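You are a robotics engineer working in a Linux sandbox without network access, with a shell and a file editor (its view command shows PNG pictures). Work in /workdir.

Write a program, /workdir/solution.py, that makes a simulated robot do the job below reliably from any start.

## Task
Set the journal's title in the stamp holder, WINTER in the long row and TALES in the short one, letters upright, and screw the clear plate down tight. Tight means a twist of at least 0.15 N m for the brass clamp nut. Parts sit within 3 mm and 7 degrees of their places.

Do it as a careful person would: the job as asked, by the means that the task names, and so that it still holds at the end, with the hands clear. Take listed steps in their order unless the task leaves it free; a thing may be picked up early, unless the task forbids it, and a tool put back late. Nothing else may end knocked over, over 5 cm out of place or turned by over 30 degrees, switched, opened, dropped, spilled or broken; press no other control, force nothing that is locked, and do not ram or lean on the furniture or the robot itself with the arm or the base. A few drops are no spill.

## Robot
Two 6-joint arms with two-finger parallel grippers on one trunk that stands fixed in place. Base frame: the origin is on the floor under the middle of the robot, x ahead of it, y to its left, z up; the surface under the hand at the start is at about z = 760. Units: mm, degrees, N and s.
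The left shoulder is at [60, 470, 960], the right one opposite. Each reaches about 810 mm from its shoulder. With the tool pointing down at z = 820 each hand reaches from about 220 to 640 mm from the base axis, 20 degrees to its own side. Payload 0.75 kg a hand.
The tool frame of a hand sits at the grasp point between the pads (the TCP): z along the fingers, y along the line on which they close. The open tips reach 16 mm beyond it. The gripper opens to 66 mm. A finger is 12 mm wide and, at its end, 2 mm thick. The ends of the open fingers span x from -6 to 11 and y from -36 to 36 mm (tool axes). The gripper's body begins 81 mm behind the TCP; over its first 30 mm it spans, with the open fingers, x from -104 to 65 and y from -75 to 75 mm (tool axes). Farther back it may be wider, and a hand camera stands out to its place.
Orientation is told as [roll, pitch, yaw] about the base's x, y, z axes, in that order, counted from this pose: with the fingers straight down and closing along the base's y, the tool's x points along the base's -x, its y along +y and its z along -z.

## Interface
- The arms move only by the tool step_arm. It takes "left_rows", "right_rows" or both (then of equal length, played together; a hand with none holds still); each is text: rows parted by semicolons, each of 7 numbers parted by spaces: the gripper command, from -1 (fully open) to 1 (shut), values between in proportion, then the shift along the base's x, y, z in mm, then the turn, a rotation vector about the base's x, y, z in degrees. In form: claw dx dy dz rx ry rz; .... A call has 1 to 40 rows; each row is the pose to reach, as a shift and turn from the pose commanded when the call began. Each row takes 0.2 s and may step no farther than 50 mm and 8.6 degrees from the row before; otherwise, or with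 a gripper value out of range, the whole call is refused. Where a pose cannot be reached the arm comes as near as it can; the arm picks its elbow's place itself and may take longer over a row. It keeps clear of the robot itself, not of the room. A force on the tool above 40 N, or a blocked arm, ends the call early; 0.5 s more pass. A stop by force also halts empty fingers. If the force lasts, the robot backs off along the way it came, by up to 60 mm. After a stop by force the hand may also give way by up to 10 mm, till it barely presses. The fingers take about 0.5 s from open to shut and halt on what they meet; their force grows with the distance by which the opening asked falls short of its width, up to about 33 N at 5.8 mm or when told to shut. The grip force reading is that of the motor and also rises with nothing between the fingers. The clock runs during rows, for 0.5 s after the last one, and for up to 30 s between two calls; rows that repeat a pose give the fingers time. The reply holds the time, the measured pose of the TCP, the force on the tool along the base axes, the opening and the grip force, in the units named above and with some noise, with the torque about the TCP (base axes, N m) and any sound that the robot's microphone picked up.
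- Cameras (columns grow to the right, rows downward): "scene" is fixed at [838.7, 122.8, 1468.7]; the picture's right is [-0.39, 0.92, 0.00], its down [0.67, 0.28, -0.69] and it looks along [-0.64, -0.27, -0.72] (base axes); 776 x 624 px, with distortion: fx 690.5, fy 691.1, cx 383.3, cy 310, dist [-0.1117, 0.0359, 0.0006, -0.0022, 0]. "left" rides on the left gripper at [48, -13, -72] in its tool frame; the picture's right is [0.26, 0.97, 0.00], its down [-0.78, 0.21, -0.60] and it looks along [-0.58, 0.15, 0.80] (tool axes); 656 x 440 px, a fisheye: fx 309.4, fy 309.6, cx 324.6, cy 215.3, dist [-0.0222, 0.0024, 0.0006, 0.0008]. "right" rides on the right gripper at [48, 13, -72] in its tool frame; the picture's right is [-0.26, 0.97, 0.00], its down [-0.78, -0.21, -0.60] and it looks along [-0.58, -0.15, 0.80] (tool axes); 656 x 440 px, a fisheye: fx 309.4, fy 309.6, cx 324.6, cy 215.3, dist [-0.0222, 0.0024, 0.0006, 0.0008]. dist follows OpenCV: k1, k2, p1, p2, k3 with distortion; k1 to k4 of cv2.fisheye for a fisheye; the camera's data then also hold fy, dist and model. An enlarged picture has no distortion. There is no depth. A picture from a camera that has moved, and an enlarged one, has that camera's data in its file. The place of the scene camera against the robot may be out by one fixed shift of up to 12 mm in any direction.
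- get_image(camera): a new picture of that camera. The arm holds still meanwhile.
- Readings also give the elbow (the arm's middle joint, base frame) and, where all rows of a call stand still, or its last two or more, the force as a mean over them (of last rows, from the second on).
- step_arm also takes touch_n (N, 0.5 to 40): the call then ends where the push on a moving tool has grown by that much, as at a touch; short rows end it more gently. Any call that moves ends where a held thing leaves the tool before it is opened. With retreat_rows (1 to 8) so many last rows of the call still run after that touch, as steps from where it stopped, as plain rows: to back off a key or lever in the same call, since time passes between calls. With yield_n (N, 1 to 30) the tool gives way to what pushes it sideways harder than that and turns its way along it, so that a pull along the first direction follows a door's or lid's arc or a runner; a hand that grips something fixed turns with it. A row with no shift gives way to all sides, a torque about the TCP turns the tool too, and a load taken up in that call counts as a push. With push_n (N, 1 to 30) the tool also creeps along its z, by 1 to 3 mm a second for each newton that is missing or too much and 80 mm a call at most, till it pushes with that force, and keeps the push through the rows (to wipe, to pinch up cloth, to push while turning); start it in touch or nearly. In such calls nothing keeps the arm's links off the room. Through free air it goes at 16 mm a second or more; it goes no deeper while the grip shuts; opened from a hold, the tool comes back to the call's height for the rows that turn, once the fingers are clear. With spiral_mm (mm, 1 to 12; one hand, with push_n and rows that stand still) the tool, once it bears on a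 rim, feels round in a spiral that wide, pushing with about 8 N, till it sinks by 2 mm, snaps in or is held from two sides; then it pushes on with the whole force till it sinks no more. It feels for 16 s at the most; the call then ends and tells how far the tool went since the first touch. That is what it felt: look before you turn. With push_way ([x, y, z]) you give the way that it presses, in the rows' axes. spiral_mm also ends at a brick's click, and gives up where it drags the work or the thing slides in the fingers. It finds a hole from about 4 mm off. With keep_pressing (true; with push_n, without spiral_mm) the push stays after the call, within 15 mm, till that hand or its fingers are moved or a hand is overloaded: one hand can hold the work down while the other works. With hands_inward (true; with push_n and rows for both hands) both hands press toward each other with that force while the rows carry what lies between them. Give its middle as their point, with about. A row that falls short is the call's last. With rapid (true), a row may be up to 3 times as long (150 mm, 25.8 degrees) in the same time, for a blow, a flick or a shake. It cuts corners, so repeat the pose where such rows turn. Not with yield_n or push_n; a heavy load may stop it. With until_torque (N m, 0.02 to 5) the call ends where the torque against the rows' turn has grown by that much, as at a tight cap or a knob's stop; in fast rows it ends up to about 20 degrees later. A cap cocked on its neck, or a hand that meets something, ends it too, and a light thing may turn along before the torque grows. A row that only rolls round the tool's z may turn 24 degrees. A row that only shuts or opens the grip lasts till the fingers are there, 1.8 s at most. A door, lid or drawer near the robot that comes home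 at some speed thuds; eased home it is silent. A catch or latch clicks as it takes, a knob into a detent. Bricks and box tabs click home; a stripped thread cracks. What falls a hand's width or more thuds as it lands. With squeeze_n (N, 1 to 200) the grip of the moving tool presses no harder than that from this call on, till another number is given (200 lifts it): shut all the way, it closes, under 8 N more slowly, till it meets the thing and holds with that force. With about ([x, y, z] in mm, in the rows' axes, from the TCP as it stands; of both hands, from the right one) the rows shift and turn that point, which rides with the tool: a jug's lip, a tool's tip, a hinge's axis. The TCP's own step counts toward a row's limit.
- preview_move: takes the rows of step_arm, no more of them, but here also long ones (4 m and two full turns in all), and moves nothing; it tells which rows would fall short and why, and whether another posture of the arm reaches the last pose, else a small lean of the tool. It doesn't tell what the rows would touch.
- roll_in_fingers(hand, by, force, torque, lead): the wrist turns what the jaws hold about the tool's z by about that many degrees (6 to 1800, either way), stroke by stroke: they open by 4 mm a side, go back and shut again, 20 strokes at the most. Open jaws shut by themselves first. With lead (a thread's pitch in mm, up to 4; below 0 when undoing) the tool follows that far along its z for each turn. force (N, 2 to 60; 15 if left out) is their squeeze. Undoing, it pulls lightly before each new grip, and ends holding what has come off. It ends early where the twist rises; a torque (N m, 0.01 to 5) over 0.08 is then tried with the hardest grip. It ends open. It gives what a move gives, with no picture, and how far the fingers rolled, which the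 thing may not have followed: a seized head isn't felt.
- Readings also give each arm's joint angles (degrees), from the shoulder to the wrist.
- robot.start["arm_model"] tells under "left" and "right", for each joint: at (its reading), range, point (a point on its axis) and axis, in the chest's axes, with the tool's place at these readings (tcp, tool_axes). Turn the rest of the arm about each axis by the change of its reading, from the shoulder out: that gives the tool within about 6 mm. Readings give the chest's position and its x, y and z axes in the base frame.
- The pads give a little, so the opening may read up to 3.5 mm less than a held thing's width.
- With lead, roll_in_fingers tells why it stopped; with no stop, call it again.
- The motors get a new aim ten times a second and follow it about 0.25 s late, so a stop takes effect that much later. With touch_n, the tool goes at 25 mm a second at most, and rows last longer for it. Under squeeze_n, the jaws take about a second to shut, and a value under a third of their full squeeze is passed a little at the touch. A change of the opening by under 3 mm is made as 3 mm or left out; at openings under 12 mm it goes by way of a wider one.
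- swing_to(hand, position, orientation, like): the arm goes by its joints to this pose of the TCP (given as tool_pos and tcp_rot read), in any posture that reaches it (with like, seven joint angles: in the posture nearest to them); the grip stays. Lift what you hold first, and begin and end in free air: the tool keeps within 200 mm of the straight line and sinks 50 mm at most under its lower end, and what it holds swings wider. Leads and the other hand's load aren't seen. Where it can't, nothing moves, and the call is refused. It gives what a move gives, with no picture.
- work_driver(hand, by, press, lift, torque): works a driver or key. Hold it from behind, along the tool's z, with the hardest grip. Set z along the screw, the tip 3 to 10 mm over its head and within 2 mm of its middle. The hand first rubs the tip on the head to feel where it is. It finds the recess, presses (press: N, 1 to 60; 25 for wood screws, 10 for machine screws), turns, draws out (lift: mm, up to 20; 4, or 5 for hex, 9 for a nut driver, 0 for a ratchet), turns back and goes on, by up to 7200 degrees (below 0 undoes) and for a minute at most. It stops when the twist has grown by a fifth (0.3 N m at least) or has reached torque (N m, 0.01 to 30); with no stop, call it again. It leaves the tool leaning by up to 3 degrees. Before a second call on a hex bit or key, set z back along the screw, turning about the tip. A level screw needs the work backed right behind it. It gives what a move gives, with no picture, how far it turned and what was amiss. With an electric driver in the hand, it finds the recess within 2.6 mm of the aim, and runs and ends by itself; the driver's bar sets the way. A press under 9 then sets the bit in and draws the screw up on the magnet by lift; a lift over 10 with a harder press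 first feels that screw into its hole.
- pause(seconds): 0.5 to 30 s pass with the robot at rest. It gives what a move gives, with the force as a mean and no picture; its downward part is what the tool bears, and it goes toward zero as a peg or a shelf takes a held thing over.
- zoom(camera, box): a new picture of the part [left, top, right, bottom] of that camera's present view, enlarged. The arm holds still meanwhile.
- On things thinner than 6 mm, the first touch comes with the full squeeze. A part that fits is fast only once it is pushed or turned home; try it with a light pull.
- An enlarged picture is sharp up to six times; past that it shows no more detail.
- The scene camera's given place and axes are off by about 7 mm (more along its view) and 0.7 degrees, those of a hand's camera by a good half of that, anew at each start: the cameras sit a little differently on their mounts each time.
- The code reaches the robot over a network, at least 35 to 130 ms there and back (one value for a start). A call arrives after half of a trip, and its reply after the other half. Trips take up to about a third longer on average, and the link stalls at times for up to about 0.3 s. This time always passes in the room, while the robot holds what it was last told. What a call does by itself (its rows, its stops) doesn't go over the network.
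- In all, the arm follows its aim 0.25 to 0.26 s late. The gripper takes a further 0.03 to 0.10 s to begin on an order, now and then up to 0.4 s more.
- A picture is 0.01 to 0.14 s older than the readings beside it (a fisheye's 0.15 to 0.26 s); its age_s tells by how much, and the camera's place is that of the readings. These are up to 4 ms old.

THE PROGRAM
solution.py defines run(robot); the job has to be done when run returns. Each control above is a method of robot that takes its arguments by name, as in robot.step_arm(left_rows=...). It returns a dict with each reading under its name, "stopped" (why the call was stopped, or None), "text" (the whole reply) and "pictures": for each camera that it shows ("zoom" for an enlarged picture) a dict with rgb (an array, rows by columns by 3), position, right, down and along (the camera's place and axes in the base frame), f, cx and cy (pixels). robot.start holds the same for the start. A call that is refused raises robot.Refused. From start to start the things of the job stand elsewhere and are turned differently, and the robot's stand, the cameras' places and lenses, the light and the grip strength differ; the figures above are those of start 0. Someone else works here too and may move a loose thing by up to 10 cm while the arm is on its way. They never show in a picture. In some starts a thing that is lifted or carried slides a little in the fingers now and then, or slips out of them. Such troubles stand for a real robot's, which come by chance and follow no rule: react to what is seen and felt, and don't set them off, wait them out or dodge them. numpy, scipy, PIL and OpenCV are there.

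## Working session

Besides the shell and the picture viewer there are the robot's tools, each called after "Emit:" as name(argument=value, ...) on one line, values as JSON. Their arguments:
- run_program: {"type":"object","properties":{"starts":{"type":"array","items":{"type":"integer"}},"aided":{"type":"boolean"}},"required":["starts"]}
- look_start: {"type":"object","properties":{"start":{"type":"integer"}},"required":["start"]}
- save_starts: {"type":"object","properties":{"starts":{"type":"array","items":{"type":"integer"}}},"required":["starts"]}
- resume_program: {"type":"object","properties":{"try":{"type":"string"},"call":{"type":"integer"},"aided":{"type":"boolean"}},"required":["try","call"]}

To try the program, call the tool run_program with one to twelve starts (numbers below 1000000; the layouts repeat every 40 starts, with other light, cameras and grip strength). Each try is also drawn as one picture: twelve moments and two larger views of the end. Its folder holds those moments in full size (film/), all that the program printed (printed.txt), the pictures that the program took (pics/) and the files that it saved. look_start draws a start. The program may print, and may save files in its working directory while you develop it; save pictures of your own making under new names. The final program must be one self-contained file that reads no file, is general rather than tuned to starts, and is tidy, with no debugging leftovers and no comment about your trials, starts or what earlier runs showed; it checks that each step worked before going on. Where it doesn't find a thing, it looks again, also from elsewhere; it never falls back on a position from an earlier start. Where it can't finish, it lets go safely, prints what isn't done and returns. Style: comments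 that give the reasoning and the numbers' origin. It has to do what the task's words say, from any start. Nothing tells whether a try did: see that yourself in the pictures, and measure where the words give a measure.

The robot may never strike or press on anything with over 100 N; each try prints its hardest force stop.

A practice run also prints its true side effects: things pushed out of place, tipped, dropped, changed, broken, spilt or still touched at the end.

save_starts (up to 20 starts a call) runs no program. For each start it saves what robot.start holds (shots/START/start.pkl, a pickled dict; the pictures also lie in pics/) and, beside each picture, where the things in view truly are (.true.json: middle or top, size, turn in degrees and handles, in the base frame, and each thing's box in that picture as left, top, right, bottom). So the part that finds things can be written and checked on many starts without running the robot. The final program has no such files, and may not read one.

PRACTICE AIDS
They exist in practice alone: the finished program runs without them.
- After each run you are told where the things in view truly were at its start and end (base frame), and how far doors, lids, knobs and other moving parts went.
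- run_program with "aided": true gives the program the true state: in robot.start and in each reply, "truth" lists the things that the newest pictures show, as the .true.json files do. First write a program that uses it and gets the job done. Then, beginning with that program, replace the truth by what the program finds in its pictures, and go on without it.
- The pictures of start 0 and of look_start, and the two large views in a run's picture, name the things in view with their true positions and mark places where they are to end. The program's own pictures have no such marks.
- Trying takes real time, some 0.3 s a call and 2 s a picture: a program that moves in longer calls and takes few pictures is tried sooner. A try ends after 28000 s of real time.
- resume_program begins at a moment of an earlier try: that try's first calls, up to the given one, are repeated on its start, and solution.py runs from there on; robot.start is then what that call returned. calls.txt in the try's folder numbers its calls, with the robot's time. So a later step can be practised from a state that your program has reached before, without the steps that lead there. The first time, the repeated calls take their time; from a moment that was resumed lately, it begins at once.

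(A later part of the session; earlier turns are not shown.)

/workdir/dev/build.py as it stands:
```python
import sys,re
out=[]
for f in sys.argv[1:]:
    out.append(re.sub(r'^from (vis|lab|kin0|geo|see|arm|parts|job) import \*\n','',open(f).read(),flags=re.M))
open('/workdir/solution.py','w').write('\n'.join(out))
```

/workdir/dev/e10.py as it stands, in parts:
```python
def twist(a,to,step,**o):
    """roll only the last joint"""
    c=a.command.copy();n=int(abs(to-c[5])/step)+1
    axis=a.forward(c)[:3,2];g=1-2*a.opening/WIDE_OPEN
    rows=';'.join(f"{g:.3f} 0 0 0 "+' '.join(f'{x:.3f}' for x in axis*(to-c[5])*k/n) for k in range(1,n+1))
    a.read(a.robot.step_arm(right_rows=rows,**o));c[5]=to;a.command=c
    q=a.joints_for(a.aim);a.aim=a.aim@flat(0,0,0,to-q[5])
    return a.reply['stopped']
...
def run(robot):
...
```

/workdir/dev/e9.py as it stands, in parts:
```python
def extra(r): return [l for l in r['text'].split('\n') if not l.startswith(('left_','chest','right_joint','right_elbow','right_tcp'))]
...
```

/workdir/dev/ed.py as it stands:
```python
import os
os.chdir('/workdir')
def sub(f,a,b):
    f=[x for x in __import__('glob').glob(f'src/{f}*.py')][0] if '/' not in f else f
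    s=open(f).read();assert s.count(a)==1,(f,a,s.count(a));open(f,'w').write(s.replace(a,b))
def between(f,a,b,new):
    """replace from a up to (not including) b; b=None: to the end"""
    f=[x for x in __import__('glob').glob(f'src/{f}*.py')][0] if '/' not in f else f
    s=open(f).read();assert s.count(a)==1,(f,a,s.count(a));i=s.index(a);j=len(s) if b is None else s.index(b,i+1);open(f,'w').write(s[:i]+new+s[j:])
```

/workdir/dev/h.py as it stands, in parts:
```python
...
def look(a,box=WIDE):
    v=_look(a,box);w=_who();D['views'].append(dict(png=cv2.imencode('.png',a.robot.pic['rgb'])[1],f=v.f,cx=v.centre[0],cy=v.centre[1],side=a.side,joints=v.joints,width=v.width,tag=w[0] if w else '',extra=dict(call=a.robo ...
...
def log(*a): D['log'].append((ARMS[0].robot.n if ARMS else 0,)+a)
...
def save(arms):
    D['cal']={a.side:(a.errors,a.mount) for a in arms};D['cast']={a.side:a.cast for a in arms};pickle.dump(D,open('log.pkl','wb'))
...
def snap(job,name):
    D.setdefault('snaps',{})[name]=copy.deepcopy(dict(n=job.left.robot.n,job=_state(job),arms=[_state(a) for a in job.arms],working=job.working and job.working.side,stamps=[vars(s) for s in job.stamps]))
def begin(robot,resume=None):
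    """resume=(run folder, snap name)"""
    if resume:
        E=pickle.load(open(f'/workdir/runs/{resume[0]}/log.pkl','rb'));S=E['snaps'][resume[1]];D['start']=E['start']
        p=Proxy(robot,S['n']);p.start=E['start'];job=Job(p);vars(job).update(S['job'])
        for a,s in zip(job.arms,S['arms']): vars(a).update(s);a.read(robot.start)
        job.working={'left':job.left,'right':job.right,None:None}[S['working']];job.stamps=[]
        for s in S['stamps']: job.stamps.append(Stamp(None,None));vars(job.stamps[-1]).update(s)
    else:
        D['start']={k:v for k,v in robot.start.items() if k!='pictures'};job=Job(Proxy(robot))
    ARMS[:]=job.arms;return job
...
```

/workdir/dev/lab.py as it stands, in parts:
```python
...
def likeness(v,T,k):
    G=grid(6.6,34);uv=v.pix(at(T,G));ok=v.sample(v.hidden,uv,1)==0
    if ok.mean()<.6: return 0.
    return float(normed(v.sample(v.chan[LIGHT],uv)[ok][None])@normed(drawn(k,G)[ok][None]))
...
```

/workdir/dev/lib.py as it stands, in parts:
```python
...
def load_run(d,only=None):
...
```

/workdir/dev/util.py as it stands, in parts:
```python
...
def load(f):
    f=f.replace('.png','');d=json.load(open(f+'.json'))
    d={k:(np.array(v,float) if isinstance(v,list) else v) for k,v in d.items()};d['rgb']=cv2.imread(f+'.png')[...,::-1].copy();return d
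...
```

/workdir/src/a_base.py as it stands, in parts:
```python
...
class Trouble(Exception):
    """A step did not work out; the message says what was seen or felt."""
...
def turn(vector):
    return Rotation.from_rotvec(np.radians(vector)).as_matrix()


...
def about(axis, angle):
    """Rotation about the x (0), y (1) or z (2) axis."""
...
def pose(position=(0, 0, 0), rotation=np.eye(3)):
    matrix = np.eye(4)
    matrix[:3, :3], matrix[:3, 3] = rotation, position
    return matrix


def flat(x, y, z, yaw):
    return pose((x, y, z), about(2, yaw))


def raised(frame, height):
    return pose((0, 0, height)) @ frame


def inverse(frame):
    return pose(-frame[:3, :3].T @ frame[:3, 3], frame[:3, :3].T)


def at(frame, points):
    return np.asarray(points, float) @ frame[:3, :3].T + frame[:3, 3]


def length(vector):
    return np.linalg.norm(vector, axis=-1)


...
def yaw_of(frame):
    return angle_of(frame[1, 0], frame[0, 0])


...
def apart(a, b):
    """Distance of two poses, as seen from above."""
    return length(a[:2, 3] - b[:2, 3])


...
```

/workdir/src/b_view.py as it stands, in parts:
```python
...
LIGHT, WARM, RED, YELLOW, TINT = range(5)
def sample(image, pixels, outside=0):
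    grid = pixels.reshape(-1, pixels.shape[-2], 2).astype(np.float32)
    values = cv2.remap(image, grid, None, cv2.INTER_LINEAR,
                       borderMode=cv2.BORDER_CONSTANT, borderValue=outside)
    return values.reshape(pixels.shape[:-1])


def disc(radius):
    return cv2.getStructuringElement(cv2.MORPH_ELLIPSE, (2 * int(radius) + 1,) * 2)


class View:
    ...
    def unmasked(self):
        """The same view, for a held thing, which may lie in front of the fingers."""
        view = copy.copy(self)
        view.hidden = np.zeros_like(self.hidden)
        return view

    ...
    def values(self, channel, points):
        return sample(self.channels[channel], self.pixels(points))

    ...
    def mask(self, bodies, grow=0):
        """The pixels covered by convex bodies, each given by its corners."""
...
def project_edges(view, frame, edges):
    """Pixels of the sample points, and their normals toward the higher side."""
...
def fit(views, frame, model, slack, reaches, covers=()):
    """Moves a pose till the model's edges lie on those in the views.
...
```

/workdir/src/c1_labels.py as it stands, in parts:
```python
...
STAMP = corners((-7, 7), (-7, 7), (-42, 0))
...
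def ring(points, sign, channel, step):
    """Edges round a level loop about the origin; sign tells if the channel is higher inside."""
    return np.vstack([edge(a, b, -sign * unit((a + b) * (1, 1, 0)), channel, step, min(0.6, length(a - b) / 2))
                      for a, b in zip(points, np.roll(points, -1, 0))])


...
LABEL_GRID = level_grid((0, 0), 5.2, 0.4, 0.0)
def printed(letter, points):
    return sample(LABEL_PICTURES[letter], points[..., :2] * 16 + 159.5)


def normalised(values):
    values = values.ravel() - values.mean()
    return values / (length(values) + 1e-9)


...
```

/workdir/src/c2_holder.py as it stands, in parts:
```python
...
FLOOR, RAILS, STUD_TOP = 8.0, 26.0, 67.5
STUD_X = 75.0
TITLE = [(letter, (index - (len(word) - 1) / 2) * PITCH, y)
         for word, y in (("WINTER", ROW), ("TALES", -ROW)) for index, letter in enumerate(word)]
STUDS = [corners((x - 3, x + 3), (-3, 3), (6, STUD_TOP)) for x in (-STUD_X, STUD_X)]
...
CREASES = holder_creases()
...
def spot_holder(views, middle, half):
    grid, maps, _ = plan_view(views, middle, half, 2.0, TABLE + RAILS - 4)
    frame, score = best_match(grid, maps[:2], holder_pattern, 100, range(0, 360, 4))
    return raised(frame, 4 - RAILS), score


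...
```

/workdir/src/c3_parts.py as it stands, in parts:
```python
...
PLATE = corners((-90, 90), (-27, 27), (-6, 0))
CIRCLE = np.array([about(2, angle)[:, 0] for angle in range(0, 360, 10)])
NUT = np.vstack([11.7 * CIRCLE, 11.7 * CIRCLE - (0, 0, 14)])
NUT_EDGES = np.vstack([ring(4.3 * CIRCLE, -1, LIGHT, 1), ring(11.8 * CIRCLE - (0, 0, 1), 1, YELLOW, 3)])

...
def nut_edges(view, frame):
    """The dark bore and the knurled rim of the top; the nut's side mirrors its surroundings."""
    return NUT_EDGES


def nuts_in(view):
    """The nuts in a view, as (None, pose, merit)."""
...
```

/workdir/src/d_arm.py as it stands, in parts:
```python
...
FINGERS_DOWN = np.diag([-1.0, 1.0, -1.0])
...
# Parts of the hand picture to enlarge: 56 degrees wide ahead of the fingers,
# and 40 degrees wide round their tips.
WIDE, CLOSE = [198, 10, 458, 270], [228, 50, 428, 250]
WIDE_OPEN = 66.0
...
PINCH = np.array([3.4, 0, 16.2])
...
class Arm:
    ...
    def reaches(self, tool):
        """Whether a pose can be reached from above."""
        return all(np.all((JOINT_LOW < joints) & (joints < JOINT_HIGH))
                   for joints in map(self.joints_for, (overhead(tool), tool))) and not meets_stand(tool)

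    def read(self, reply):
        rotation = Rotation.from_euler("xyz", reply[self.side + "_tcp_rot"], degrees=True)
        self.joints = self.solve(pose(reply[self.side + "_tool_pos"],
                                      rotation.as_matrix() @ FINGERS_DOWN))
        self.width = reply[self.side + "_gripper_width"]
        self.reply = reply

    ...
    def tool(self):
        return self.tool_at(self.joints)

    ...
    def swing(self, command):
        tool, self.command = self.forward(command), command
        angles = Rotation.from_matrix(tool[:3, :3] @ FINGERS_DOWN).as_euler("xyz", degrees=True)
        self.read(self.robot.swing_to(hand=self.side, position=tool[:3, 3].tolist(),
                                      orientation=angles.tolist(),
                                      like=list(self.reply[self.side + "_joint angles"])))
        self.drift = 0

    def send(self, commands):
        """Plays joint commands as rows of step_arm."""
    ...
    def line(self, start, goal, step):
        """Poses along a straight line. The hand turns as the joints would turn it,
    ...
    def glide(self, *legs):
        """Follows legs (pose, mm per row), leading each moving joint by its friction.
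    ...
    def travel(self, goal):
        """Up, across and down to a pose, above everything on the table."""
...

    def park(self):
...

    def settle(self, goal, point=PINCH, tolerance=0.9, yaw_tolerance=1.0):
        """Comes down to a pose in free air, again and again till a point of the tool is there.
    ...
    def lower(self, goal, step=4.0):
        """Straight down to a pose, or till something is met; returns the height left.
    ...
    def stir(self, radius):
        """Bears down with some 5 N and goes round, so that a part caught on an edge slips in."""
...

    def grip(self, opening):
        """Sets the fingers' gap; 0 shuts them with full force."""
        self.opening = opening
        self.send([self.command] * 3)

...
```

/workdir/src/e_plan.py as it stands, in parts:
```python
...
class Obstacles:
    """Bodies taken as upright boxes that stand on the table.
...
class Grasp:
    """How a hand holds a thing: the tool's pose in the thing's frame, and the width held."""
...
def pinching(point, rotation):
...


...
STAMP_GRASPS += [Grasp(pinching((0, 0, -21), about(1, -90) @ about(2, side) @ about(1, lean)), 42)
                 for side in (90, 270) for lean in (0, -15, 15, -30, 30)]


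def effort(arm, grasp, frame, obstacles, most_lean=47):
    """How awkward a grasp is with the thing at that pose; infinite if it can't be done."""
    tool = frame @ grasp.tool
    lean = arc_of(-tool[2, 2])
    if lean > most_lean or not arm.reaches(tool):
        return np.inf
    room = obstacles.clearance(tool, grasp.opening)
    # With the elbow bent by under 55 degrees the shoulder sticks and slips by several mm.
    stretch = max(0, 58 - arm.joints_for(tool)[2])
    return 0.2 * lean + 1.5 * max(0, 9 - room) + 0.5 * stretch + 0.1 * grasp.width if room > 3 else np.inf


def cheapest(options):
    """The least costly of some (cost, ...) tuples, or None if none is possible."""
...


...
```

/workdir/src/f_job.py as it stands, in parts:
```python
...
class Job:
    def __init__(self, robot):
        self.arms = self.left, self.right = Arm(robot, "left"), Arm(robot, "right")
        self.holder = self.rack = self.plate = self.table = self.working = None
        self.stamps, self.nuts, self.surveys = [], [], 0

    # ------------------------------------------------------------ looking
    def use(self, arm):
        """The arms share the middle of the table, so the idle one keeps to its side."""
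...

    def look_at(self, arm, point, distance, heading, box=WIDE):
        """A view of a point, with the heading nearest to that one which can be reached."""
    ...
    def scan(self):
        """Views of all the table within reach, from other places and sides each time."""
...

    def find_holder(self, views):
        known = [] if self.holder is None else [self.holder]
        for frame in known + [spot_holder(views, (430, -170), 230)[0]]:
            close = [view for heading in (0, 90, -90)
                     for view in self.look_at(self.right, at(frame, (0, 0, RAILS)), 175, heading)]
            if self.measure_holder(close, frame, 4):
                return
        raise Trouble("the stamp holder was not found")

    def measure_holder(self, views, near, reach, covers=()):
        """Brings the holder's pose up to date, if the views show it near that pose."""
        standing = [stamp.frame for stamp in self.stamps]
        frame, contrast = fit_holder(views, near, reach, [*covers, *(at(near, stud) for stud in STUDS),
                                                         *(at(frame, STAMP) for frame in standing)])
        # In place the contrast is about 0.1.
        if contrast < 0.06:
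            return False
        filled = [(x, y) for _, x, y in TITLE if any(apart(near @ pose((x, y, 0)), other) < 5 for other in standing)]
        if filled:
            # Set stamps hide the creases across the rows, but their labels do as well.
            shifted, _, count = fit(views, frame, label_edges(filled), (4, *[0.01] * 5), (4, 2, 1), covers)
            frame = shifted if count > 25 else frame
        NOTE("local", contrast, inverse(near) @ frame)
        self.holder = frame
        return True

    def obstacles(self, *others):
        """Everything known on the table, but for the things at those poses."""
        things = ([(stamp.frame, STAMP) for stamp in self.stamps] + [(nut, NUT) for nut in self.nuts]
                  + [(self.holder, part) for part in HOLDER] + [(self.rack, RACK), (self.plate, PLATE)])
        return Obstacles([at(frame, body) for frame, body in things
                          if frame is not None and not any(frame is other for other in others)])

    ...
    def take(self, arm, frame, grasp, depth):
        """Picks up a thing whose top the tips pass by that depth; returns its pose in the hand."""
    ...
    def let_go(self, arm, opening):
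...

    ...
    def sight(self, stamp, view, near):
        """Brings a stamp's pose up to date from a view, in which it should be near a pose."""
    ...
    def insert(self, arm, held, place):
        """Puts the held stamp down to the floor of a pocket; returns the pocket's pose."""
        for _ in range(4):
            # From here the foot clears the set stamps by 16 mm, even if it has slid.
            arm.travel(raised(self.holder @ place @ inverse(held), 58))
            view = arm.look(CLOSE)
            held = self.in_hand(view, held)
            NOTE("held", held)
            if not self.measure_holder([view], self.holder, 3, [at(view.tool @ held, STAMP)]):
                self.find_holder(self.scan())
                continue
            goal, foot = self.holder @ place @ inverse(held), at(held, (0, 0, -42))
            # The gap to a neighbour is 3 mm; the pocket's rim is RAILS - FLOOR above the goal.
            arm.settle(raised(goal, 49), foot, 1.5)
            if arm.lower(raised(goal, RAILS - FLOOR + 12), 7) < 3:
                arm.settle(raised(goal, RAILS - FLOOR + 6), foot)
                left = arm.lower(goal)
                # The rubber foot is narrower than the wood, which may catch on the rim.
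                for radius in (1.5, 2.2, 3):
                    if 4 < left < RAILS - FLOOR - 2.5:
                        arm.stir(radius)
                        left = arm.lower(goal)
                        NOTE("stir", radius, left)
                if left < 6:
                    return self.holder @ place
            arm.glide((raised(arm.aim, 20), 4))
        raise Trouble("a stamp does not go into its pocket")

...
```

```bash
cd /workdir/dev; python3 - <<'E'
from ed import *
between('c2','def fit_holder(',None,'''def best_move(score, reach, heights):
    """The move (x, y, z, yaw) of up to reach mm that scores highest; z only if heights is set."""
    def best(move, *spans):
        return max((move + step for step in np.array(list(itertools.product(*spans)))), key=score)

    shifts, move = np.arange(-reach, reach + 0.1, 0.5), np.zeros(4)
    for _ in range(2):
        move = best(move, shifts, shifts, [0], [0])
        move = best(move, [0], shifts, [0], 0.7 * shifts)
    for step in (0.4, 0.4, 0.2, 0.2, 0.1, 0.1):
        near = np.array([-step, 0, step])
        move = best(move, near, near, 2 * near if heights else [0], near)
    return move


def fit_holder(views, frame, reach, covers=()):
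    """Refines the holder's pose by its creases; returns it with their mean contrast.

    Which side of a crease is brighter depends on the light, but is the same for
    all creases of one kind. So slopes are summed by kind before their sign is dropped.
    """
    sights = []
    for view in views:
        pixels, normals = project_edges(view, frame, CREASES)
        hidden = cv2.dilate(view.hidden | view.mask(covers), disc(8))
        shown = sample(hidden, pixels[None], 1)[0] == 0
        if shown.any():
            sights.append((view, np.log(view.channels[LIGHT]), CREASES[shown], normals[shown]))

    def contrast(move):
        total = 0
        for view, light, creases, normals in sights:
            pixels = view.pixels(at(frame @ flat(*move), creases[:, :3]))
            after, before = sample(light, np.array([pixels + normals, pixels - normals]))
            total += abs(np.bincount(creases[:, 9].astype(int), np.clip(after - before, -0.15, 0.15))).sum()
        return total / max(sum(len(sight[2]) for sight in sights), 1)

    move = best_move(contrast, reach, len(views) > 1)
    return frame @ flat(*move), contrast(move)


def fit_title(views, frame, reach, title, covers=()):
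    """Refines the holder's pose by the letters set in it; returns it with each one's likeness."""
    sights = []
    for view in views:
        hidden = view.hidden | view.mask(covers)
        for letter, x, y in title:
            points = LABEL_GRID[::2, ::2] + (x, y, FLOOR + 42)
            if not sample(hidden, view.pixels(at(frame, points)), 1).any():
                sights.append((view, points, normalised(printed(letter, LABEL_GRID[::2, ::2]))))

    def likenesses(move):
        moved = frame @ flat(*move)
        return [pattern @ normalised(view.values(LIGHT, at(moved, points))) for view, points, pattern in sights]

    move = best_move(lambda move: sum(likenesses(move)), reach, len(sights) > 3)
    return frame @ flat(*move), likenesses(move)
''')
E
cat > t_n.py <<'E'
from lib import *
import time
H=pickle.load(open('/workdir/runs/017_start4/log.pkl','rb'))['snaps']['end']['job']['holder']
NE=np.vstack([ring(4.3 * CIRCLE, 0, LIGHT, 1), ring(11.8 * CIRCLE - (0, 0, 1), 1, YELLOW, 3)])
for run,idx in(('017_start4',range(68,76)),('019_start4',(1,2,3,4,5,9,11,12,13,14,15)),('020_start4',(0,5,7,9,10,11))):
    D,A,V=load_run(run,lambda i,p:i in idx)
    for v in V:
        t=time.time();cov=[at(v.tool@pose((0,0,6),FINGERS_DOWN),NUT)] if v.width<30 else []
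        f,l=fit_title([v],H@flat(2.5,-2.5,0,1),4,TITLE,cov);d=inverse(H)@f;t=time.time()-t
        o=[]
        if run!='017_start4':
          for E in(NUT_EDGES,NE):
            g=[f for _,f,n in nuts_in(v.unmasked())];g=g[0] if g else pose(at(v.tool,(0,0,6)))
            g,sh,n=fit([v.unmasked()],pose((1,1,1))@g,lambda *a:E,(6,6,8,.1,.1,.1),(4,2,1,.6));o+=[at(inverse(v.tool),g[:3,3]),int(n)]
        print(run[:3],v.index,d[:3,3],round(yaw_of(d),1),'studs',at(d,[(75,0,0),(-75,0,0)])[:,:2].ravel()-(75,0,-75,0),len(l),np.round([min(l,default=0),np.mean(l or [0])],2),round(t,1),*o)
E
python3 t_n.py
```

```text
017 68 [-0.45  0.25  0.2 ] -0.2 studs [-0.45 -0.01 -0.45  0.51] 11 [0.87 0.92] 0.5
017 69 [-0.55  0.15  0.4 ] -0.2 studs [-0.55 -0.05 -0.55  0.34] 11 [0.85 0.91] 0.5
017 70 [-0.64  0.05  0.4 ] -0.3 studs [-0.65 -0.28 -0.64  0.37] 10 [0.76 0.85] 0.5
017 71 [-0.65  0.35  0.4 ] -0.2 studs [-0.65  0.15 -0.65  0.54] 11 [0.86 0.92] 0.5
017 72 [-0.06  1.16  0.  ] 1.0 studs [-0.08  2.46 -0.05 -0.15] 1 [0.98 0.98] 0.0
017 73 [-0.34 -0.15  0.  ] -0.4 studs [-0.34 -0.67 -0.34  0.37] 3 [0.96 0.97] 0.1
017 74 [-0.34 -0.25  0.  ] 0.8 studs [-0.35  0.8  -0.33 -1.3 ] 2 [0.89 0.92] 0.1
017 75 [-0.14 -0.15  0.  ] -0.1 studs [-0.14 -0.21 -0.14 -0.08] 2 [0.79 0.88] 0.1
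019 1 [ -6.59 -20.06   0.  ] -6.0 studs [ -7.01 -27.9   -6.18 -12.22] 0 [0. 0.] 0.0 [-2.09 -0.13  8.74] 43 [-0.39  0.39  6.05] 57
019 2 [-0.55  0.15  1.2 ] 0.2 studs [-0.55  0.41 -0.55 -0.11] 4 [0.83 0.91] 0.2 [-0.58  0.3   6.36] 49 [-0.39  0.37  6.07] 58
019 3 [ -6.59 -20.06   0.  ] -6.0 studs [ -7.01 -27.9   -6.18 -12.22] 0 [0. 0.] 0.0 [-0.73  0.27  6.54] 37 [-0.31  0.42  5.86] 54
019 4 [ -6.59 -20.06   0.  ] -6.0 studs [ -7.01 -27.9   -6.18 -12.22] 0 [0. 0.] 0.0 [-0.48  0.37  6.12] 44 [-0.29  0.43  5.84] 51
019 5 [-0.05  0.16  0.  ] 0.4 studs [-0.05  0.68 -0.04 -0.37] 1 [0.38 0.38] 0.0 [-0.95  0.34  6.2 ] 50 [-0.91  0.35  6.16] 53
019 9 [ -6.59 -20.06   0.  ] -6.0 studs [ -7.01 -27.9   -6.18 -12.22] 0 [0. 0.] 0.0 [-1.7  -3.49 51.88] 65 [-1.7  -3.49 51.88] 65
019 11 [ -6.59 -20.06   0.  ] -6.0 studs [ -7.01 -27.9   -6.18 -12.22] 0 [0. 0.] 0.0 [-0.76  0.11  5.76] 55 [-0.7   0.13  5.66] 56
019 12 [ 0.46 -0.34  0.  ] -0.6 studs [ 0.46 -1.06  0.47  0.38] 3 [0.97 0.98] 0.1 [-0.89  0.05  6.03] 58 [-0.89  0.05  6.03] 58
019 13 [ -6.59 -20.06   0.  ] -6.0 studs [ -7.01 -27.9   -6.18 -12.22] 0 [0. 0.] 0.0 [-0.78  0.11  5.8 ] 52 [-0.78  0.11  5.8 ] 52
019 14 [0.94 0.87 0.  ] 1.3 studs [ 0.92  2.51  0.96 -0.76] 1 [0.96 0.96] 0.1 [-0.63  0.16  5.54] 54 [-0.63  0.16  5.54] 54
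019 15 [0.94 1.17 0.  ] 1.2 studs [ 0.92  2.74  0.95 -0.4 ] 1 [0.96 0.96] 0.1 [-0.8   0.08  5.85] 50 [-0.8   0.08  5.85] 50
020 0 [-0.24 -0.25  0.  ] 0.7 studs [-0.25  0.67 -0.23 -1.16] 1 [0.94 0.94] 0.1 [-0.37  0.54  6.16] 59 [-0.37  0.54  6.16] 60
020 5 [ 1.81 -2.81  0.  ] 1.2 studs [ 1.79 -1.31  1.82 -4.32] 1 [0.91 0.91] 0.1 [-4.21 -0.17  6.51] 54 [-4.18 -0.16  6.49] 58
020 7 [ 2.31 -3.2   0.  ] 1.0 studs [ 2.3  -1.96  2.32 -4.45] 1 [0.91 0.91] 0.1 [-3.77  0.12  5.31] 59 [-3.84  0.1   5.42] 54
020 9 [ 2.43 -4.4   0.  ] 0.9 studs [ 2.42 -3.22  2.44 -5.58] 1 [0.9 0.9] 0.1 [-4.81 -0.87  5.09] 55 [-4.79 -0.86  5.08] 57
020 10 [ -6.59 -20.06   0.  ] -6.0 studs [ -7.01 -27.9   -6.18 -12.22] 0 [0. 0.] 0.0 [-2.52  1.15  4.01] 58 [-2.52  1.15  4.01] 58
020 11 [ 1.42 -3.72  0.  ] 0.5 studs [ 1.42 -3.06  1.42 -4.37] 1 [0.93 0.93] 0.0 [-3.57  0.93 41.11] 57 [-3.56  0.93 41.1 ] 59
```

```bash
cd /workdir/dev; cp ../src/f_job.py f_job_old.py; python3 - <<'E'
from ed import *
between('c2','def best_move(',None,'''def best_move(score, reach, heights):
    """The move (x, y, z, yaw) of up to reach mm that scores highest; z only if heights is set."""
    def best(move, *spans):
        return max((move + step for step in np.array(list(itertools.product(*spans)))), key=score)

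    shifts, move = np.arange(-reach, reach + 0.1, 0.5), np.zeros(4)
    for _ in range(2):
        move = best(move, [0], shifts, [0], 0.7 * shifts)
        move = best(move, shifts, shifts, [0], [0])
    for step in (0.4, 0.4, 0.2, 0.2, 0.1, 0.1):
        near = np.array([-step, 0, step])
        move = best(move, near, near, 2 * near if heights else [0], near)
    return move


def fit_holder(views, frame, reach, title, covers):
    """Refines the holder's pose by its creases and by the part of the title that is set.

    Returns the pose, or None if the holder is not there.
    """
    bodies = [at(frame, stud) for stud in STUDS] + [at(frame, STAMP + (x, y, TYPE_HIGH)) for _, x, y in title]
    crease_sights, label_sights, grid = [], [], LABEL_GRID[::2, ::2]
    for view in views:
        hidden = view.hidden | view.mask(covers)
        pixels, normals = project_edges(view, frame, CREASES)
        shown = sample(cv2.dilate(hidden | view.mask(bodies), disc(8)), pixels[None], 1)[0] == 0
        if shown.any():
            crease_sights.append((view, np.log(view.channels[LIGHT]), CREASES[shown], normals[shown]))
        for letter, x, y in title:
            points = grid + (x, y, TYPE_HIGH)
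            if not sample(hidden, view.pixels(at(frame, points)), 1).any():
                label_sights.append((view, points, normalised(printed(letter, grid))))

    def contrast(moved):
        # Which side of a crease is brighter depends on the light, but is the same for
        # all creases of one kind. So slopes are summed by kind before their sign is dropped.
        total = 0
        for view, light, creases, normals in crease_sights:
            pixels = view.pixels(at(moved, creases[:, :3]))
            after, before = sample(light, np.array([pixels + normals, pixels - normals]))
            total += abs(np.bincount(creases[:, 9].astype(int), np.clip(after - before, -0.15, 0.15))).sum()
        return total / max(sum(len(sight[2]) for sight in crease_sights), 1)

    def likeness(moved):
        return sum(pattern @ normalised(view.values(LIGHT, at(moved, points)))
                   for view, points, pattern in label_sights) / max(len(label_sights), 2)

    def score(move):
        return 10 * contrast(frame @ flat(*move)) + likeness(frame @ flat(*move))

    found = frame @ flat(*best_move(score, reach, len(views) > 1))
    NOTE("holder", contrast(found), likeness(found), len(label_sights), inverse(frame) @ found)
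    # In place the contrast is about 0.1 and the likeness 0.9.
    return found if contrast(found) > 0.06 or likeness(found) > 0.7 else None
''')
sub('c2','STUD_X = 75.0\n','STUD_X = 75.0\nTYPE_HIGH, PLATE_HIGH, NUT_HIGH = 50.0, 56.0, 70.0     # tops of the parts in their places\n')
sub('c3','ring(4.3 * CIRCLE, -1, LIGHT, 1)','ring(4.3 * CIRCLE, 0, LIGHT, 1)')
sub('c3','The dark bore and','The bore and')
E
cat > t_n.py <<'E'
from lib import *
import time
L=[]
def NOTE(*a): L.append(a)
import lib;lib.NOTE=NOTE
for run in('017_start4','017_start1','017_start0','017_start3'):
    D,A,V=load_run(run,lambda i,p:p['tag']=='insert');loc=[l for l in D['log'] if l[1]=='local'];hel=[l for l in D['log'] if l[1]=='held']
    for v in V:
        c=v.extra['call'];S=D['snaps'][max(k for k in D['snaps'] if isinstance(k,int) and k<c)];H=S['job']['holder']
        old=[l for l in loc if l[0]==c];h=[l for l in hel if l[0]==c]
        if not old: continue
        title=[(k,x,y) for k,x,y in TITLE if any(apart(H@pose((x,y,0)),s['frame'])<5 for s in S['stamps'])];t=time.time()
        f=fit_holder([v],H@flat(1.6,-1.3,0,.8),3,title,[at(v.tool@h[0][2],STAMP)]);d=inverse(H)@f;o=old[0][3]
        print(run[-1],c,len(title),'new',d[:2,3],round(yaw_of(d),1),'old',o[:2,3],round(yaw_of(o),1),np.round(L[-1][1:4],2),round(time.time()-t,1))
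E
python3 t_n.py
```

```text
4 98 0 new [ 0.38 -0.12] -0.1 old [ 0.4 -0.1] -0.1 [0.11 0.   0.  ] 0.0
4 128 1 new [-0.62  0.17] 0.0 old [-0.6  0.2] 0.0 [0.11 0.   0.  ] 0.0
4 162 2 new [ 0.18 -0.12] -0.1 old [ 0.2 -0.2] 0.0 [0.12 0.   0.  ] 0.0
4 194 3 new [0.18 0.28] 0.1 old [0.05 0.3 ] 0.1 [0.09 0.   0.  ] 0.0
4 224 4 new [-0.51 -0.33] -0.1 old [-0.71 -0.3 ] -0.2 [0.11 0.   0.  ] 0.0
4 255 5 new [0.27 0.48] 0.0 old [0.36 0.5 ] 0.3 [0.11 0.48 1.  ] 0.1
4 293 6 new [ 0.19 -0.32] -0.2 old [ 0.26 -0.4 ] -0.1 [0.11 0.94 2.  ] 0.1
4 324 7 new [-0.42 -0.03] -0.0 old [-0.36 -0.1 ] -0.0 [0.1  0.89 3.  ] 0.1
4 355 8 new [0.48 0.18] -0.3 old [0.57 0.1 ] -0.0 [0.11 0.89 3.  ] 0.1
4 391 9 new [-0.12 -0.12] -0.0 old [-0.25 -0.2 ] 0.1 [0.09 0.9  3.  ] 0.1
4 452 10 new [0.48 0.18] -0.3 old [0.65 0.2 ] -0.1 [0.11 0.93 3.  ] 0.1
1 99 0 new [ 0.38 -0.02] 0.0 old [0.4 0. ] -0.0 [0.1 0.  0. ] 0.0
1 134 1 new [-1.22 -0.14] -0.0 old [-1.2 -0.1] -0.0 [0.12 0.   0.  ] 0.0
1 166 2 new [0.38 0.28] 0.2 old [0.08 0.2 ] -0.1 [0.1  0.88 2.  ] 0.1
1 176 2 new [-0.32 -0.23] -0.0 old [-0.4 -0.4] 0.1 [0.11 0.31 1.  ] 0.1
1 186 2 new [-0.42 -0.13] 0.0 old [0.2 0.2] 0.1 [0.11 0.   0.  ] 0.0
1 217 3 new [ 0.58 -0.01] 0.0 old [0.7 0. ] 0.0 [0.11 0.   0.  ] 0.0
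1 247 4 new [ 0.08 -0.02] -0.3 old [ 0.24 -0.1 ] -0.1 [0.1 0.9 2. ] 0.1
1 280 5 new [-0.12  0.48] 0.0 old [-0.44  0.4 ] -0.0 [0.1  0.82 2.  ] 0.1
1 305 5 new [-0.92 -0.14] -0.4 old [-0.4 -0.5] -0.3 [0.13 0.   0.  ] 0.0
1 367 6 new [0.77 0.49] 0.2 old [-0.11  0.5 ] 0.1 [0.1 0.  0. ] 0.0
1 431 7 new [1.47 0.5 ] 2.1 old [0.8 0.1] 0.1 [0.05 0.77 3.  ] 0.1
1 493 8 new [ 0.08 -0.22] 0.2 old [ 0.28 -0.3 ] 0.1 [0.1  0.89 6.  ] 0.2
1 557 9 new [ 0.29 -0.32] 1.2 old [-0.29  0.1 ] -0.2 [0.05 0.86 3.  ] 0.1
1 616 10 new [-0.02  0.18] -0.0 old [-0.26  0.  ] 0.1 [0.08 0.88 2.  ] 0.1
0 98 0 new [ 0.08 -0.02] 0.1 old [0. 0.] 0.1 [0.1 0.  0. ] 0.0
0 132 1 new [ 0.28 -0.22] -0.1 old [ 0.47 -0.2 ] -0.1 [0.11 0.46 1.  ] 0.1
0 163 2 new [-0.52  0.07] 0.1 old [-0.6  0. ] 0.1 [0.11 0.   0.  ] 0.0
0 198 3 new [0.28 0.28] -0.0 old [0.22 0.4 ] -0.3 [0.1  0.96 2.  ] 0.1
0 230 4 new [-0.11 -0.62] 0.1 old [ 0.2 -0.5] 0.3 [0.11 0.46 1.  ] 0.1
0 288 5 new [-0.52  0.17] 0.1 old [-0.65  0.1 ] -0.1 [0.1  0.94 2.  ] 0.1
0 352 6 new [0.97 0.49] -0.3 old [1.56 0.1 ] 0.3 [0.09 0.48 1.  ] 0.1
0 415 7 new [-0.92 -0.14] -0.2 old [-0.86 -0.1 ] -0.1 [0.11 0.98 3.  ] 0.1
0 473 8 new [ 0.18 -0.22] 0.1 old [ 0.22 -0.2 ] -0.0 [0.11 0.95 2.  ] 0.1
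0 531 9 new [-0.22  0.27] -0.1 old [-0.3  0.2] -0.1 [0.08 0.96 2.  ] 0.1
3 98 0 new [-0.02  0.18] 0.0 old [-0.1  0.2] 0.1 [0.11 0.   0.  ] 0.0
3 130 1 new [-0.11 -0.32] 0.0 old [-0.2 -0.3] 0.1 [0.13 0.48 1.  ] 0.1
3 162 2 new [0.08 0.38] -0.1 old [0.01 0.4 ] -0.4 [0.11 0.48 1.  ] 0.1
3 196 3 new [0.28 0.28] 0.2 old [0.33 0.3 ] -0.1 [0.11 0.94 2.  ] 0.1
3 205 3 new [1.67 0.6 ] -0.2 old [1.17 0.3 ] -0.2 [0.1  0.72 2.  ] 0.1
3 215 3 new [1.37 0.8 ] -0.2 old [-0.23  0.2 ] 0.1 [0.11 0.48 1.  ] 0.1
3 250 4 new [-0.41 -0.63] 0.3 old [-0.4 -0.6] 0.3 [0.11 0.   0.  ] 0.0
3 285 5 new [-0.91 -0.53] 0.5 old [-0.69 -0.8 ] 0.3 [0.12 0.97 3.  ] 0.1
3 316 6 new [0.07 0.78] -0.1 old [0.05 0.7 ] -0.1 [0.1  0.96 3.  ] 0.1
3 348 7 new [-0.01 -0.42] 0.3 old [ 3.48 -0.39] 0.1 [0.1  0.93 3.  ] 0.1
3 365 7 new [-0.21 -0.63] 0.3 old [-3.49 -0.3 ] 0.0 [0.11 0.91 4.  ] 0.1
3 397 8 new [0.08 0.18] 0.0 old [-0.14  0.29] -0.5 [0.1  0.87 2.  ] 0.1
```

```bash
cd /workdir/dev; cat > t_hf.py <<'E'
from lib import *
import lib
L=[]
def NOTE(*a): L.append(a)
lib.NOTE=NOTE
C=[]
for run in('017_start4','017_start1','017_start0','017_start3'):
    D,A,V=load_run(run,lambda i,p:p['tag']=='insert');hel=[l for l in D['log'] if l[1]=='held']
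    for v in V:
        c=v.extra['call'];S=D['snaps'][max(k for k in D['snaps'] if isinstance(k,int) and k<c)];H=S['job']['holder'];h=[l for l in hel if l[0]==c]
        if h: C.append((run[-1],c,v,H,[(k,x,y) for k,x,y in TITLE if any(apart(H@pose((x,y,0)),s['frame'])<5 for s in S['stamps'])],[at(v.tool@h[0][2],STAMP)]))
def mk(st,ys,n):
  def best_move(score, reach, heights):
    def best(move, *spans):
        return max((move + step for step in np.array(list(itertools.product(*spans)))), key=score)
    shifts, move = np.arange(-reach, reach + 0.1, st), np.zeros(4)
    for _ in range(n):
        move = best(move, [0], shifts, [0], ys * shifts)
        move = best(move, shifts, [0], [0], [0])
    for step in (0.4, 0.4, 0.2, 0.2, 0.1, 0.1):
        near = np.array([-step, 0, step])
        move = best(move, near, near, 2 * near if heights else [0], near)
    return move
  return best_move
for name,bm in(('now',best_move),('a',mk(.5,.7,2)),('b',mk(.3,.7,2)),('c',mk(.3,.7,3))):
    lib.best_move=bm;rng=np.random.default_rng(0);bad=[];t=time.time()
    for s,c,v,H,title,cov in C:
        R=[]
        for k in range(5):
            p=rng.uniform(-1,1,3)*(2,2,1);f=fit_holder([v],H@flat(p[0],p[1],0,p[2]),3,title,cov);R.append(at(inverse(v.tool)@f,(0,0,0))[:2]*0+at(inverse(H)@f,at(inverse(H),v.tool[:3,3]))[:2] if f is not None else (99,99))
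        e=length(np.array(R)-np.median(R,0))
        if e.max()>.5: bad.append((s,c,np.sort(e)[-2:].round(1)))
    print(name,round(time.time()-t),bad)
E
python3 t_hf.py
```

```text
now 20 [('1', 186, array([0.3, 2. ])), ('1', 280, array([0. , 0.8])), ('1', 367, array([0.1, 0.7])), ('1', 431, array([0.1, 0.6])), ('1', 616, array([0.1, 0.7]))]
a 13 [('1', 186, array([0.3, 2. ])), ('1', 280, array([0. , 0.8])), ('1', 367, array([0.1, 0.7])), ('1', 431, array([0.1, 0.6])), ('1', 616, array([0.1, 0.7]))]
b 26 [('1', 166, array([0.2, 0.6])), ('1', 186, array([0.1, 1.9])), ('1', 247, array([0.1, 0.8])), ('1', 280, array([0. , 0.8])), ('1', 367, array([0.1, 0.7])), ('1', 616, array([0.1, 0.6])), ('0', 531, array([0.1, 0.6]))]
c 37 [('1', 166, array([0.2, 0.6])), ('1', 186, array([0.1, 1.9])), ('1', 247, array([0.1, 0.8])), ('1', 367, array([0.1, 0.7])), ('1', 616, array([0.1, 0.6])), ('0', 531, array([0.1, 0.6]))]
```

```bash
cd /workdir/dev; python3 - <<'E'
from ed import *
sub('d_','''    def grip(self, opening):''','''    def twist(self, angle, step):
        """Turns the last joint alone to that angle; returns how far it stays behind."""
        start, self.aim = self.command, self.aim @ flat(0, 0, 0, angle - self.command[5])
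        self.send(np.linspace(start, np.r_[start[:5], angle], int(abs(angle - start[5]) / step) + 2)[1:])
        return angle - self.joints[5]

    def grip(self, opening):''')
sub('d_','''# and 40 degrees wide round their tips.
WIDE, CLOSE = [198, 10, 458, 270], [228, 50, 428, 250]''','''# 40 degrees wide round their tips, and between them to the end of a held plate.
WIDE, CLOSE, BEHIND = [198, 10, 458, 270], [228, 50, 428, 250], [198, 140, 458, 400]''')
between('f_','    def find_holder(self, views):','    def obstacles','''    def find_holder(self, views):
        spotted = spot_holder(views, (430, -170), 230)[0]
        for frame in [self.holder] * (self.holder is not None) + [spotted, spotted @ flat(0, 0, 0, 180)]:
            close = [view for heading in (0, 90, -90)
                     for view in self.look_at(self.right, at(frame, (0, 0, RAILS)), 175, heading)]
            found = fit_holder(close, frame, 4, self.title_in(frame), [])
            if found is not None:
                self.holder = found
                return
        raise Trouble("the stamp holder was not found")

    def title_in(self, holder):
        """The part of the title that is set, if the holder has that pose."""
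        return [(letter, x, y) for letter, x, y in TITLE if self.covered or any(
            stamp.letter == letter and apart(holder @ pose((x, y, 0)), stamp.frame) < 6 for stamp in self.stamps)]

    def follow_holder(self, views, covers=()):
        """Brings the holder's pose up to date, as it gives way a little to every touch."""
        found = fit_holder(views, self.holder, 3, self.title_in(self.holder), covers)
        if found is None:
            raise Trouble("the holder is not where it was")
        self.holder = found

''')
sub('f_','''            if not self.measure_holder([view], self.holder, 3, [at(view.tool @ held, STAMP)]):
                self.find_holder(self.scan())
                continue
''','''            self.follow_holder([view], [at(view.tool @ held, STAMP)])
''')
sub('f_','self.stamps, self.nuts, self.surveys = [], [], 0','self.stamps, self.nuts, self.surveys = [], [], 0\n        self.covered = False')
s=open('src/f_job.py').read().rstrip()+'''

    # ------------------------------------------------------------ the plate

    def plate_near(self, views, near, slack):
        frame, share, count = fit(views, near, plate_edges, slack, (6, 3, 1.5, 0.7))
        NOTE("plate", share, count, inverse(near) @ frame)
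        if share < 0.55 or count < 40:
            raise Trouble("the clear plate is not where it should be")
        return frame

    def look_at_ends(self, frame, headings):
        return [view for x in (-60, 60) for heading in headings
                for view in self.look_at(self.right, at(frame, (x, 0, 0)), 150, heading)]

    def lay_plate(self):
        arm, level = self.right, (4, 4, 4, 0.1, 0.1, 3)
        if self.plate is None:
            raise Trouble("the clear plate was not found")
        self.plate = self.plate_near(self.look_at_ends(self.plate, (-90, 90)), self.plate, level)
        place, obstacles = pose((0, 0, PLATE_HIGH)), self.obstacles(self.plate)
        # The tips pass under the plate if it lies on its ribs; on the table they stop there.
        choice = cheapest((effort(arm, grasp, raised(plate, 6), obstacles)
                           + effort(arm, grasp, self.holder @ place, Obstacles([])), grasp, plate)
                          for grasp in PLATE_GRASPS for plate in (self.plate, self.plate @ flat(0, 0, 0, 180)))
        if choice is None:
            raise Trouble("the clear plate is out of reach")
        _, grasp, plate = choice
        arm.opening = grasp.opening
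        arm.travel(raised(plate @ grasp.tool, 45))
        self.plate_near([arm.look(BEHIND)], plate, level)
        held = self.take(arm, plate, grasp, 7)
        for _ in range(3):
            arm.travel(raised(self.holder @ place @ inverse(held), 40))
            # Between the pads it can only slide along, and swing about their line.
            held = inverse(arm.tool) @ self.plate_near([arm.look(BEHIND)], arm.tool @ held, (8, 1, 2, 1, 5, 1))
            self.follow_holder([arm.look(WIDE)])
            goal = self.holder @ place @ inverse(held)
            # The studs stand 11.5 mm over the plate's place, and its holes leave 2 mm round them.
            arm.settle(raised(goal, 25), held[:3, 3], 0.7, 0.3)
            left = arm.lower(goal)
            for radius in (2, 3):
                if left > 3:
                    arm.stir(radius)
                    left = arm.lower(goal)
            NOTE("plate left", left)
            if left < 3:
                break
            arm.glide((raised(arm.aim, 20), 4))
        else:
            raise Trouble("the clear plate does not go over the studs")
        self.let_go(arm, WIDE_OPEN)
        laid = self.plate_near(self.look_at_ends(self.holder @ place, [0]), self.holder @ place, (3, 3, 3, 2, 2, 2))
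        if length(at(inverse(self.holder @ place) @ laid, PLATE) - PLATE).max() > 5:
            raise Trouble("the clear plate does not lie flat on the stamps")
        self.covered = True

    # ------------------------------------------------------------ the nuts

    def nut_near(self, view, near, within=6):
        """The nut that a view shows near a pose; it is given the same turn."""
        view = view.unmasked()
        fits = [fit([view], guess, nut_edges, (6, 6, 8, 0.1, 0.1, 0.1), (4, 2, 1, 0.6))
                for guess in [near] + [frame for _, frame, _ in nuts_in(view)]]
        for frame, share, _ in sorted(fits, key=lambda result: -result[1]):
            if share > 0.55 and length(frame[:3, 3] - near[:3, 3]) < within:
                NOTE("nut", share, frame[:3, 3] - near[:3, 3])
                return pose(frame[:3, 3], near[:3, :3])
        raise Trouble("a nut is not where it should be")

    def over_stud(self, x):
        """The place of a nut that is down on its stud, turned so that the hand's camera sees the title."""
        places = [self.holder @ flat(x, 0, NUT_HIGH, 90 - 90 * np.sign(x) + yaw) for yaw in (0, 30, -30, 60, -60)]
        place = next((place for place in places if self.right.reaches(place @ NUT_GRASP.tool)), None)
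        if place is None:
            raise Trouble("a stud is out of reach")
        return place

    def fit_nut(self, x):
        """Puts a loose nut on the stud at x."""
        arm = self.use(self.right)
        choice = cheapest((effort(arm, NUT_GRASP, turned, self.obstacles(nut)) + 0.01 * abs(yaw), nut, turned)
                          for nut in self.nuts for yaw in range(-180, 180, 30) for turned in [flat(*nut[:3, 3], yaw)])
        if choice is None:
            raise Trouble("no nut was found, or could be reached")
        _, nut, turned = choice
        arm.opening = 50
        arm.travel(raised(turned @ NUT_GRASP.tool, 36))
        turned = self.nut_near(arm.look(CLOSE), turned, 15)
        arm.grip(NUT_GRASP.opening)
        held = self.take(arm, turned, NUT_GRASP, NUT_DEPTH)
        self.nuts = [other for other in self.nuts if other is not nut]
        for _ in range(3):
            # A little inward of the stud more of the title is in view.
            inward = pose(-0.4 * x * self.holder[:3, 0])
            arm.travel(raised(inward @ self.over_stud(x) @ inverse(held), 45))
            view = arm.look(WIDE)
            held = inverse(view.tool) @ self.nut_near(view, view.tool @ held, 10)
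            self.follow_holder([view], [at(view.tool @ held, NUT)])
            goal = self.over_stud(x) @ inverse(held)
            arm.travel(raised(goal, 45))
            arm.settle(raised(goal, 20), held[:3, 3], 0.7)
            # The nut comes to rest on the thread 6.3 mm over its place, on the stud's tip at 11.5.
            left = arm.lower(raised(goal, 2), 3) + 2
            if left > 9:
                arm.stir(2)
                left = arm.lower(raised(goal, 2), 3) + 2
            NOTE("nut left", left)
            if 4 < left < 9:
                return raised(self.over_stud(x), left)
            arm.glide((raised(arm.aim, 20), 4))
        raise Trouble("a nut does not go onto its stud")

    def grip_nut(self, nut):
        """Centres the hand on a nut on its stud, wound back for a stroke; returns the nut's pose."""
        arm = self.right
        arm.grip(NUT_GRASP.opening)
        arm.twist(-STROKE / 2, 20)
        nut = self.nut_near(arm.look(CLOSE), flat(*nut[:3, 3], yaw_of(arm.aim) + 180))
        goal = nut @ NUT_GRASP.tool
        if apart(arm.tool, goal) > 0.8 or abs(arm.tool[2, 3] - goal[2, 3]) > 2:
            if arm.drift > 0.3:
                arm.swing(arm.command)
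            arm.settle(goal, (0, 0, PINCH[2]), 0.8, 5)
        return nut
'''
open('src/f_job.py','w').write(s)
sub('e_','''def effort(arm''','''PLATE_GRASPS = [Grasp(pinching((0, 0, -7), about(2, side) @ about(1, lean)), 54)
                for side in (0, 180) for lean in (0, 15, -15, 30, -30)]
# A nut is held on the axis of the last joint, which can then turn it alone.
NUT_DEPTH, STROKE = 8.0, 320.0
NUT_GRASP = Grasp(pose((0, 0, PINCH[2] - NUT_DEPTH), FINGERS_DOWN), 23.5)


def effort(arm''')
sub('e_','-15, 15, -30, 30)]\n\n\nPLATE','-15, 15, -30, 30)]\nPLATE')
sub('dev/h.py',"a.read(robot.start)\n","a.read(robot.start);a.cast=np.r_[a.cast[:4],4*a.cast[2]]\n")
E
cat > e11.py <<'E'
def stroke(job,nut,angle):
    a=job.right;a.grip(0);a.twist(a.command[5]+angle,8);return raised(nut,-angle/360)
def gap(job,nut): return nut[2,3]-job.holder[2,3]-NUT_HIGH
def down(job,nut,g):
    for k in range(12):
        nut=job.grip_nut(nut);log('gap',gap(job,nut),at(inverse(job.holder),nut[:3,3]),at(inverse(job.right.tool),nut[:3,3]))
        if gap(job,nut)<g+.2: return nut
        nut=stroke(job,nut,min(STROKE,360*(gap(job,nut)-g)))
def tighten(job,nut):
    a=job.right
    for k in range(4):
        nut=job.grip_nut(nut);log('gap',gap(job,nut));a.grip(0);lag=0
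        while a.command[5]<158:
            lag=a.twist(a.command[5]+(8 if lag<1.3 else 3),4);log('t',a.command[5],lag,a.reply['right_torque'][2],a.width)
            if lag>4 or abs(a.reply['right_torque'][2])>.4:
                a.read(a.robot.pause(seconds=2));log('p',a.command[5]-a.joints[5],a.reply['right_torque'][2]);a.twist(a.joints[5],4);return nut
def run(robot):
    job=begin(robot,('017_start4','letters'));a=job.right
    try:
        job.lay_plate();snap(job,'plated')
        A=down(job,job.fit_nut(STUD_X),.7);job.let_go(a,50);snap(job,'A')
        B=down(job,job.fit_nut(-STUD_X),.7);snap(job,'B');D['AB']=A,B
        tighten(job,B);job.let_go(a,50)
        a.travel(raised(job.over_stud(STUD_X)@NUT_GRASP.tool,36));A=job.nut_near(a.look(CLOSE),job.over_stud(STUD_X));a.grip(NUT_GRASP.opening);a.settle(raised(A@NUT_GRASP.tool,16));a.lower(A@NUT_GRASP.tool)
        tighten(job,A);job.let_go(a,50);a.park()
    except Exception: print(job.left.robot.n,traceback.format_exc()[-300:])
    save(job.arms)
E
python3 build.py ../src/*.py h.py e11.py
```

```text
(no output)
```

Emit:
resume_program(try="runs/017_start4", call=468)

```text
start 4: the program ran to its end; ended at 1253 s after 221 calls; force stops 0; side effects: none; picture: runs/021_start4/film.png
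truly, at the start (base frame, mm): letter a stamp middle [416.0, 53.0, 787.0], turned -90.0 degrees; letter e stamp middle [500.0, -23.0, 781.0], turned 79.0 degrees; letter e stamp middle [416.0, -49.0, 787.0], turned -90.0 degrees; letter i stamp middle [446.0, 48.0, 781.0], turned -18.0 degrees; letter l stamp middle [370.0, 19.0, 787.0], turned -90.0 degrees; letter n stamp middle [370.0, -15.0, 787.0], turned -90.0 degrees; letter r stamp middle [324.0, 53.0, 787.0], turned -90.0 degrees; letter s stamp middle [324.0, 19.0, 787.0], turned -90.0 degrees; letter t stamp middle [324.0, -15.0, 787.0], turned -90.0 degrees; letter t stamp middle [324.0, -49.0, 787.0], turned -90.0 degrees; letter w stamp middle [324.0, -83.0, 787.0], turned -90.0 degrees; clear clamp plate middle [388.0, -475.0, 779.0], turned -90.0 degrees; brass clamp nut middle [476.0, -443.0, 767.0], turned 152.0 degrees; brass clamp nut middle [306.0, -471.0, 775.0], turned -111.0 degrees; letter d stamp middle [416.0, 19.0, 787.0], turned -90.0 degrees; letter o stamp middle [370.0, -49.0, 787.0], turned -90.0 degrees
truly, at the end (base frame, mm): letter a stamp middle [411.0, -229.0, 789.0], turned -89.0 degrees; letter e stamp middle [448.0, -271.0, 789.0], turned -89.0 degrees; letter e stamp middle [411.0, -263.0, 789.0], turned -89.0 degrees; letter i stamp middle [447.0, -220.0, 789.0], turned -89.0 degrees; letter l stamp middle [411.0, -246.0, 789.0], turned -89.0 degrees; letter n stamp middle [447.0, -237.0, 789.0], turned -89.0 degrees; letter r stamp middle [448.0, -288.0, 789.0], turned -89.0 degrees; letter s stamp middle [412.0, -280.0, 789.0], turned -90.0 degrees; letter t stamp middle [411.0, -212.0, 789.0], turned -89.0 degrees; letter t stamp middle [448.0, -254.0, 789.0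], turned -89.0 degrees; letter w stamp middle [447.0, -203.0, 789.0], turned -89.0 degrees; clear clamp plate middle [430.0, -246.0, 813.0], turned 91.0 degrees; brass clamp nut middle [428.0, -170.0, 823.0], turned -131.0 degrees; brass clamp nut middle [430.0, -321.0, 823.0], turned 91.0 degrees; letter h stamp middle [416.0, -83.0, 787.0], turned -90.0 degrees; letter p stamp middle [370.0, -83.0, 787.0], turned -90.0 degrees
truly, parts that move: journal cover turns from 0 (shut) to 192 (open) degrees: -0 at the start, -0 to -0 on the way, -0 at the end; front leaf of the bethlehem card turns from 0 (shut) to 180 (open) degrees: -0 at the start, -0 to -0 on the way, -0 at the end
689 ^^^^^^^^^^^^^^^^^^^^^^^^^^^^^^^
  File "solution.py", line 862, in send
    raise Trouble(f"the {self.side} arm did not get there: {reason}")
<run_path>.Trouble: the right arm did not get there: stopped in row 40 (right hand): the held thing left the tool; the commanded pose is now the measured one
```

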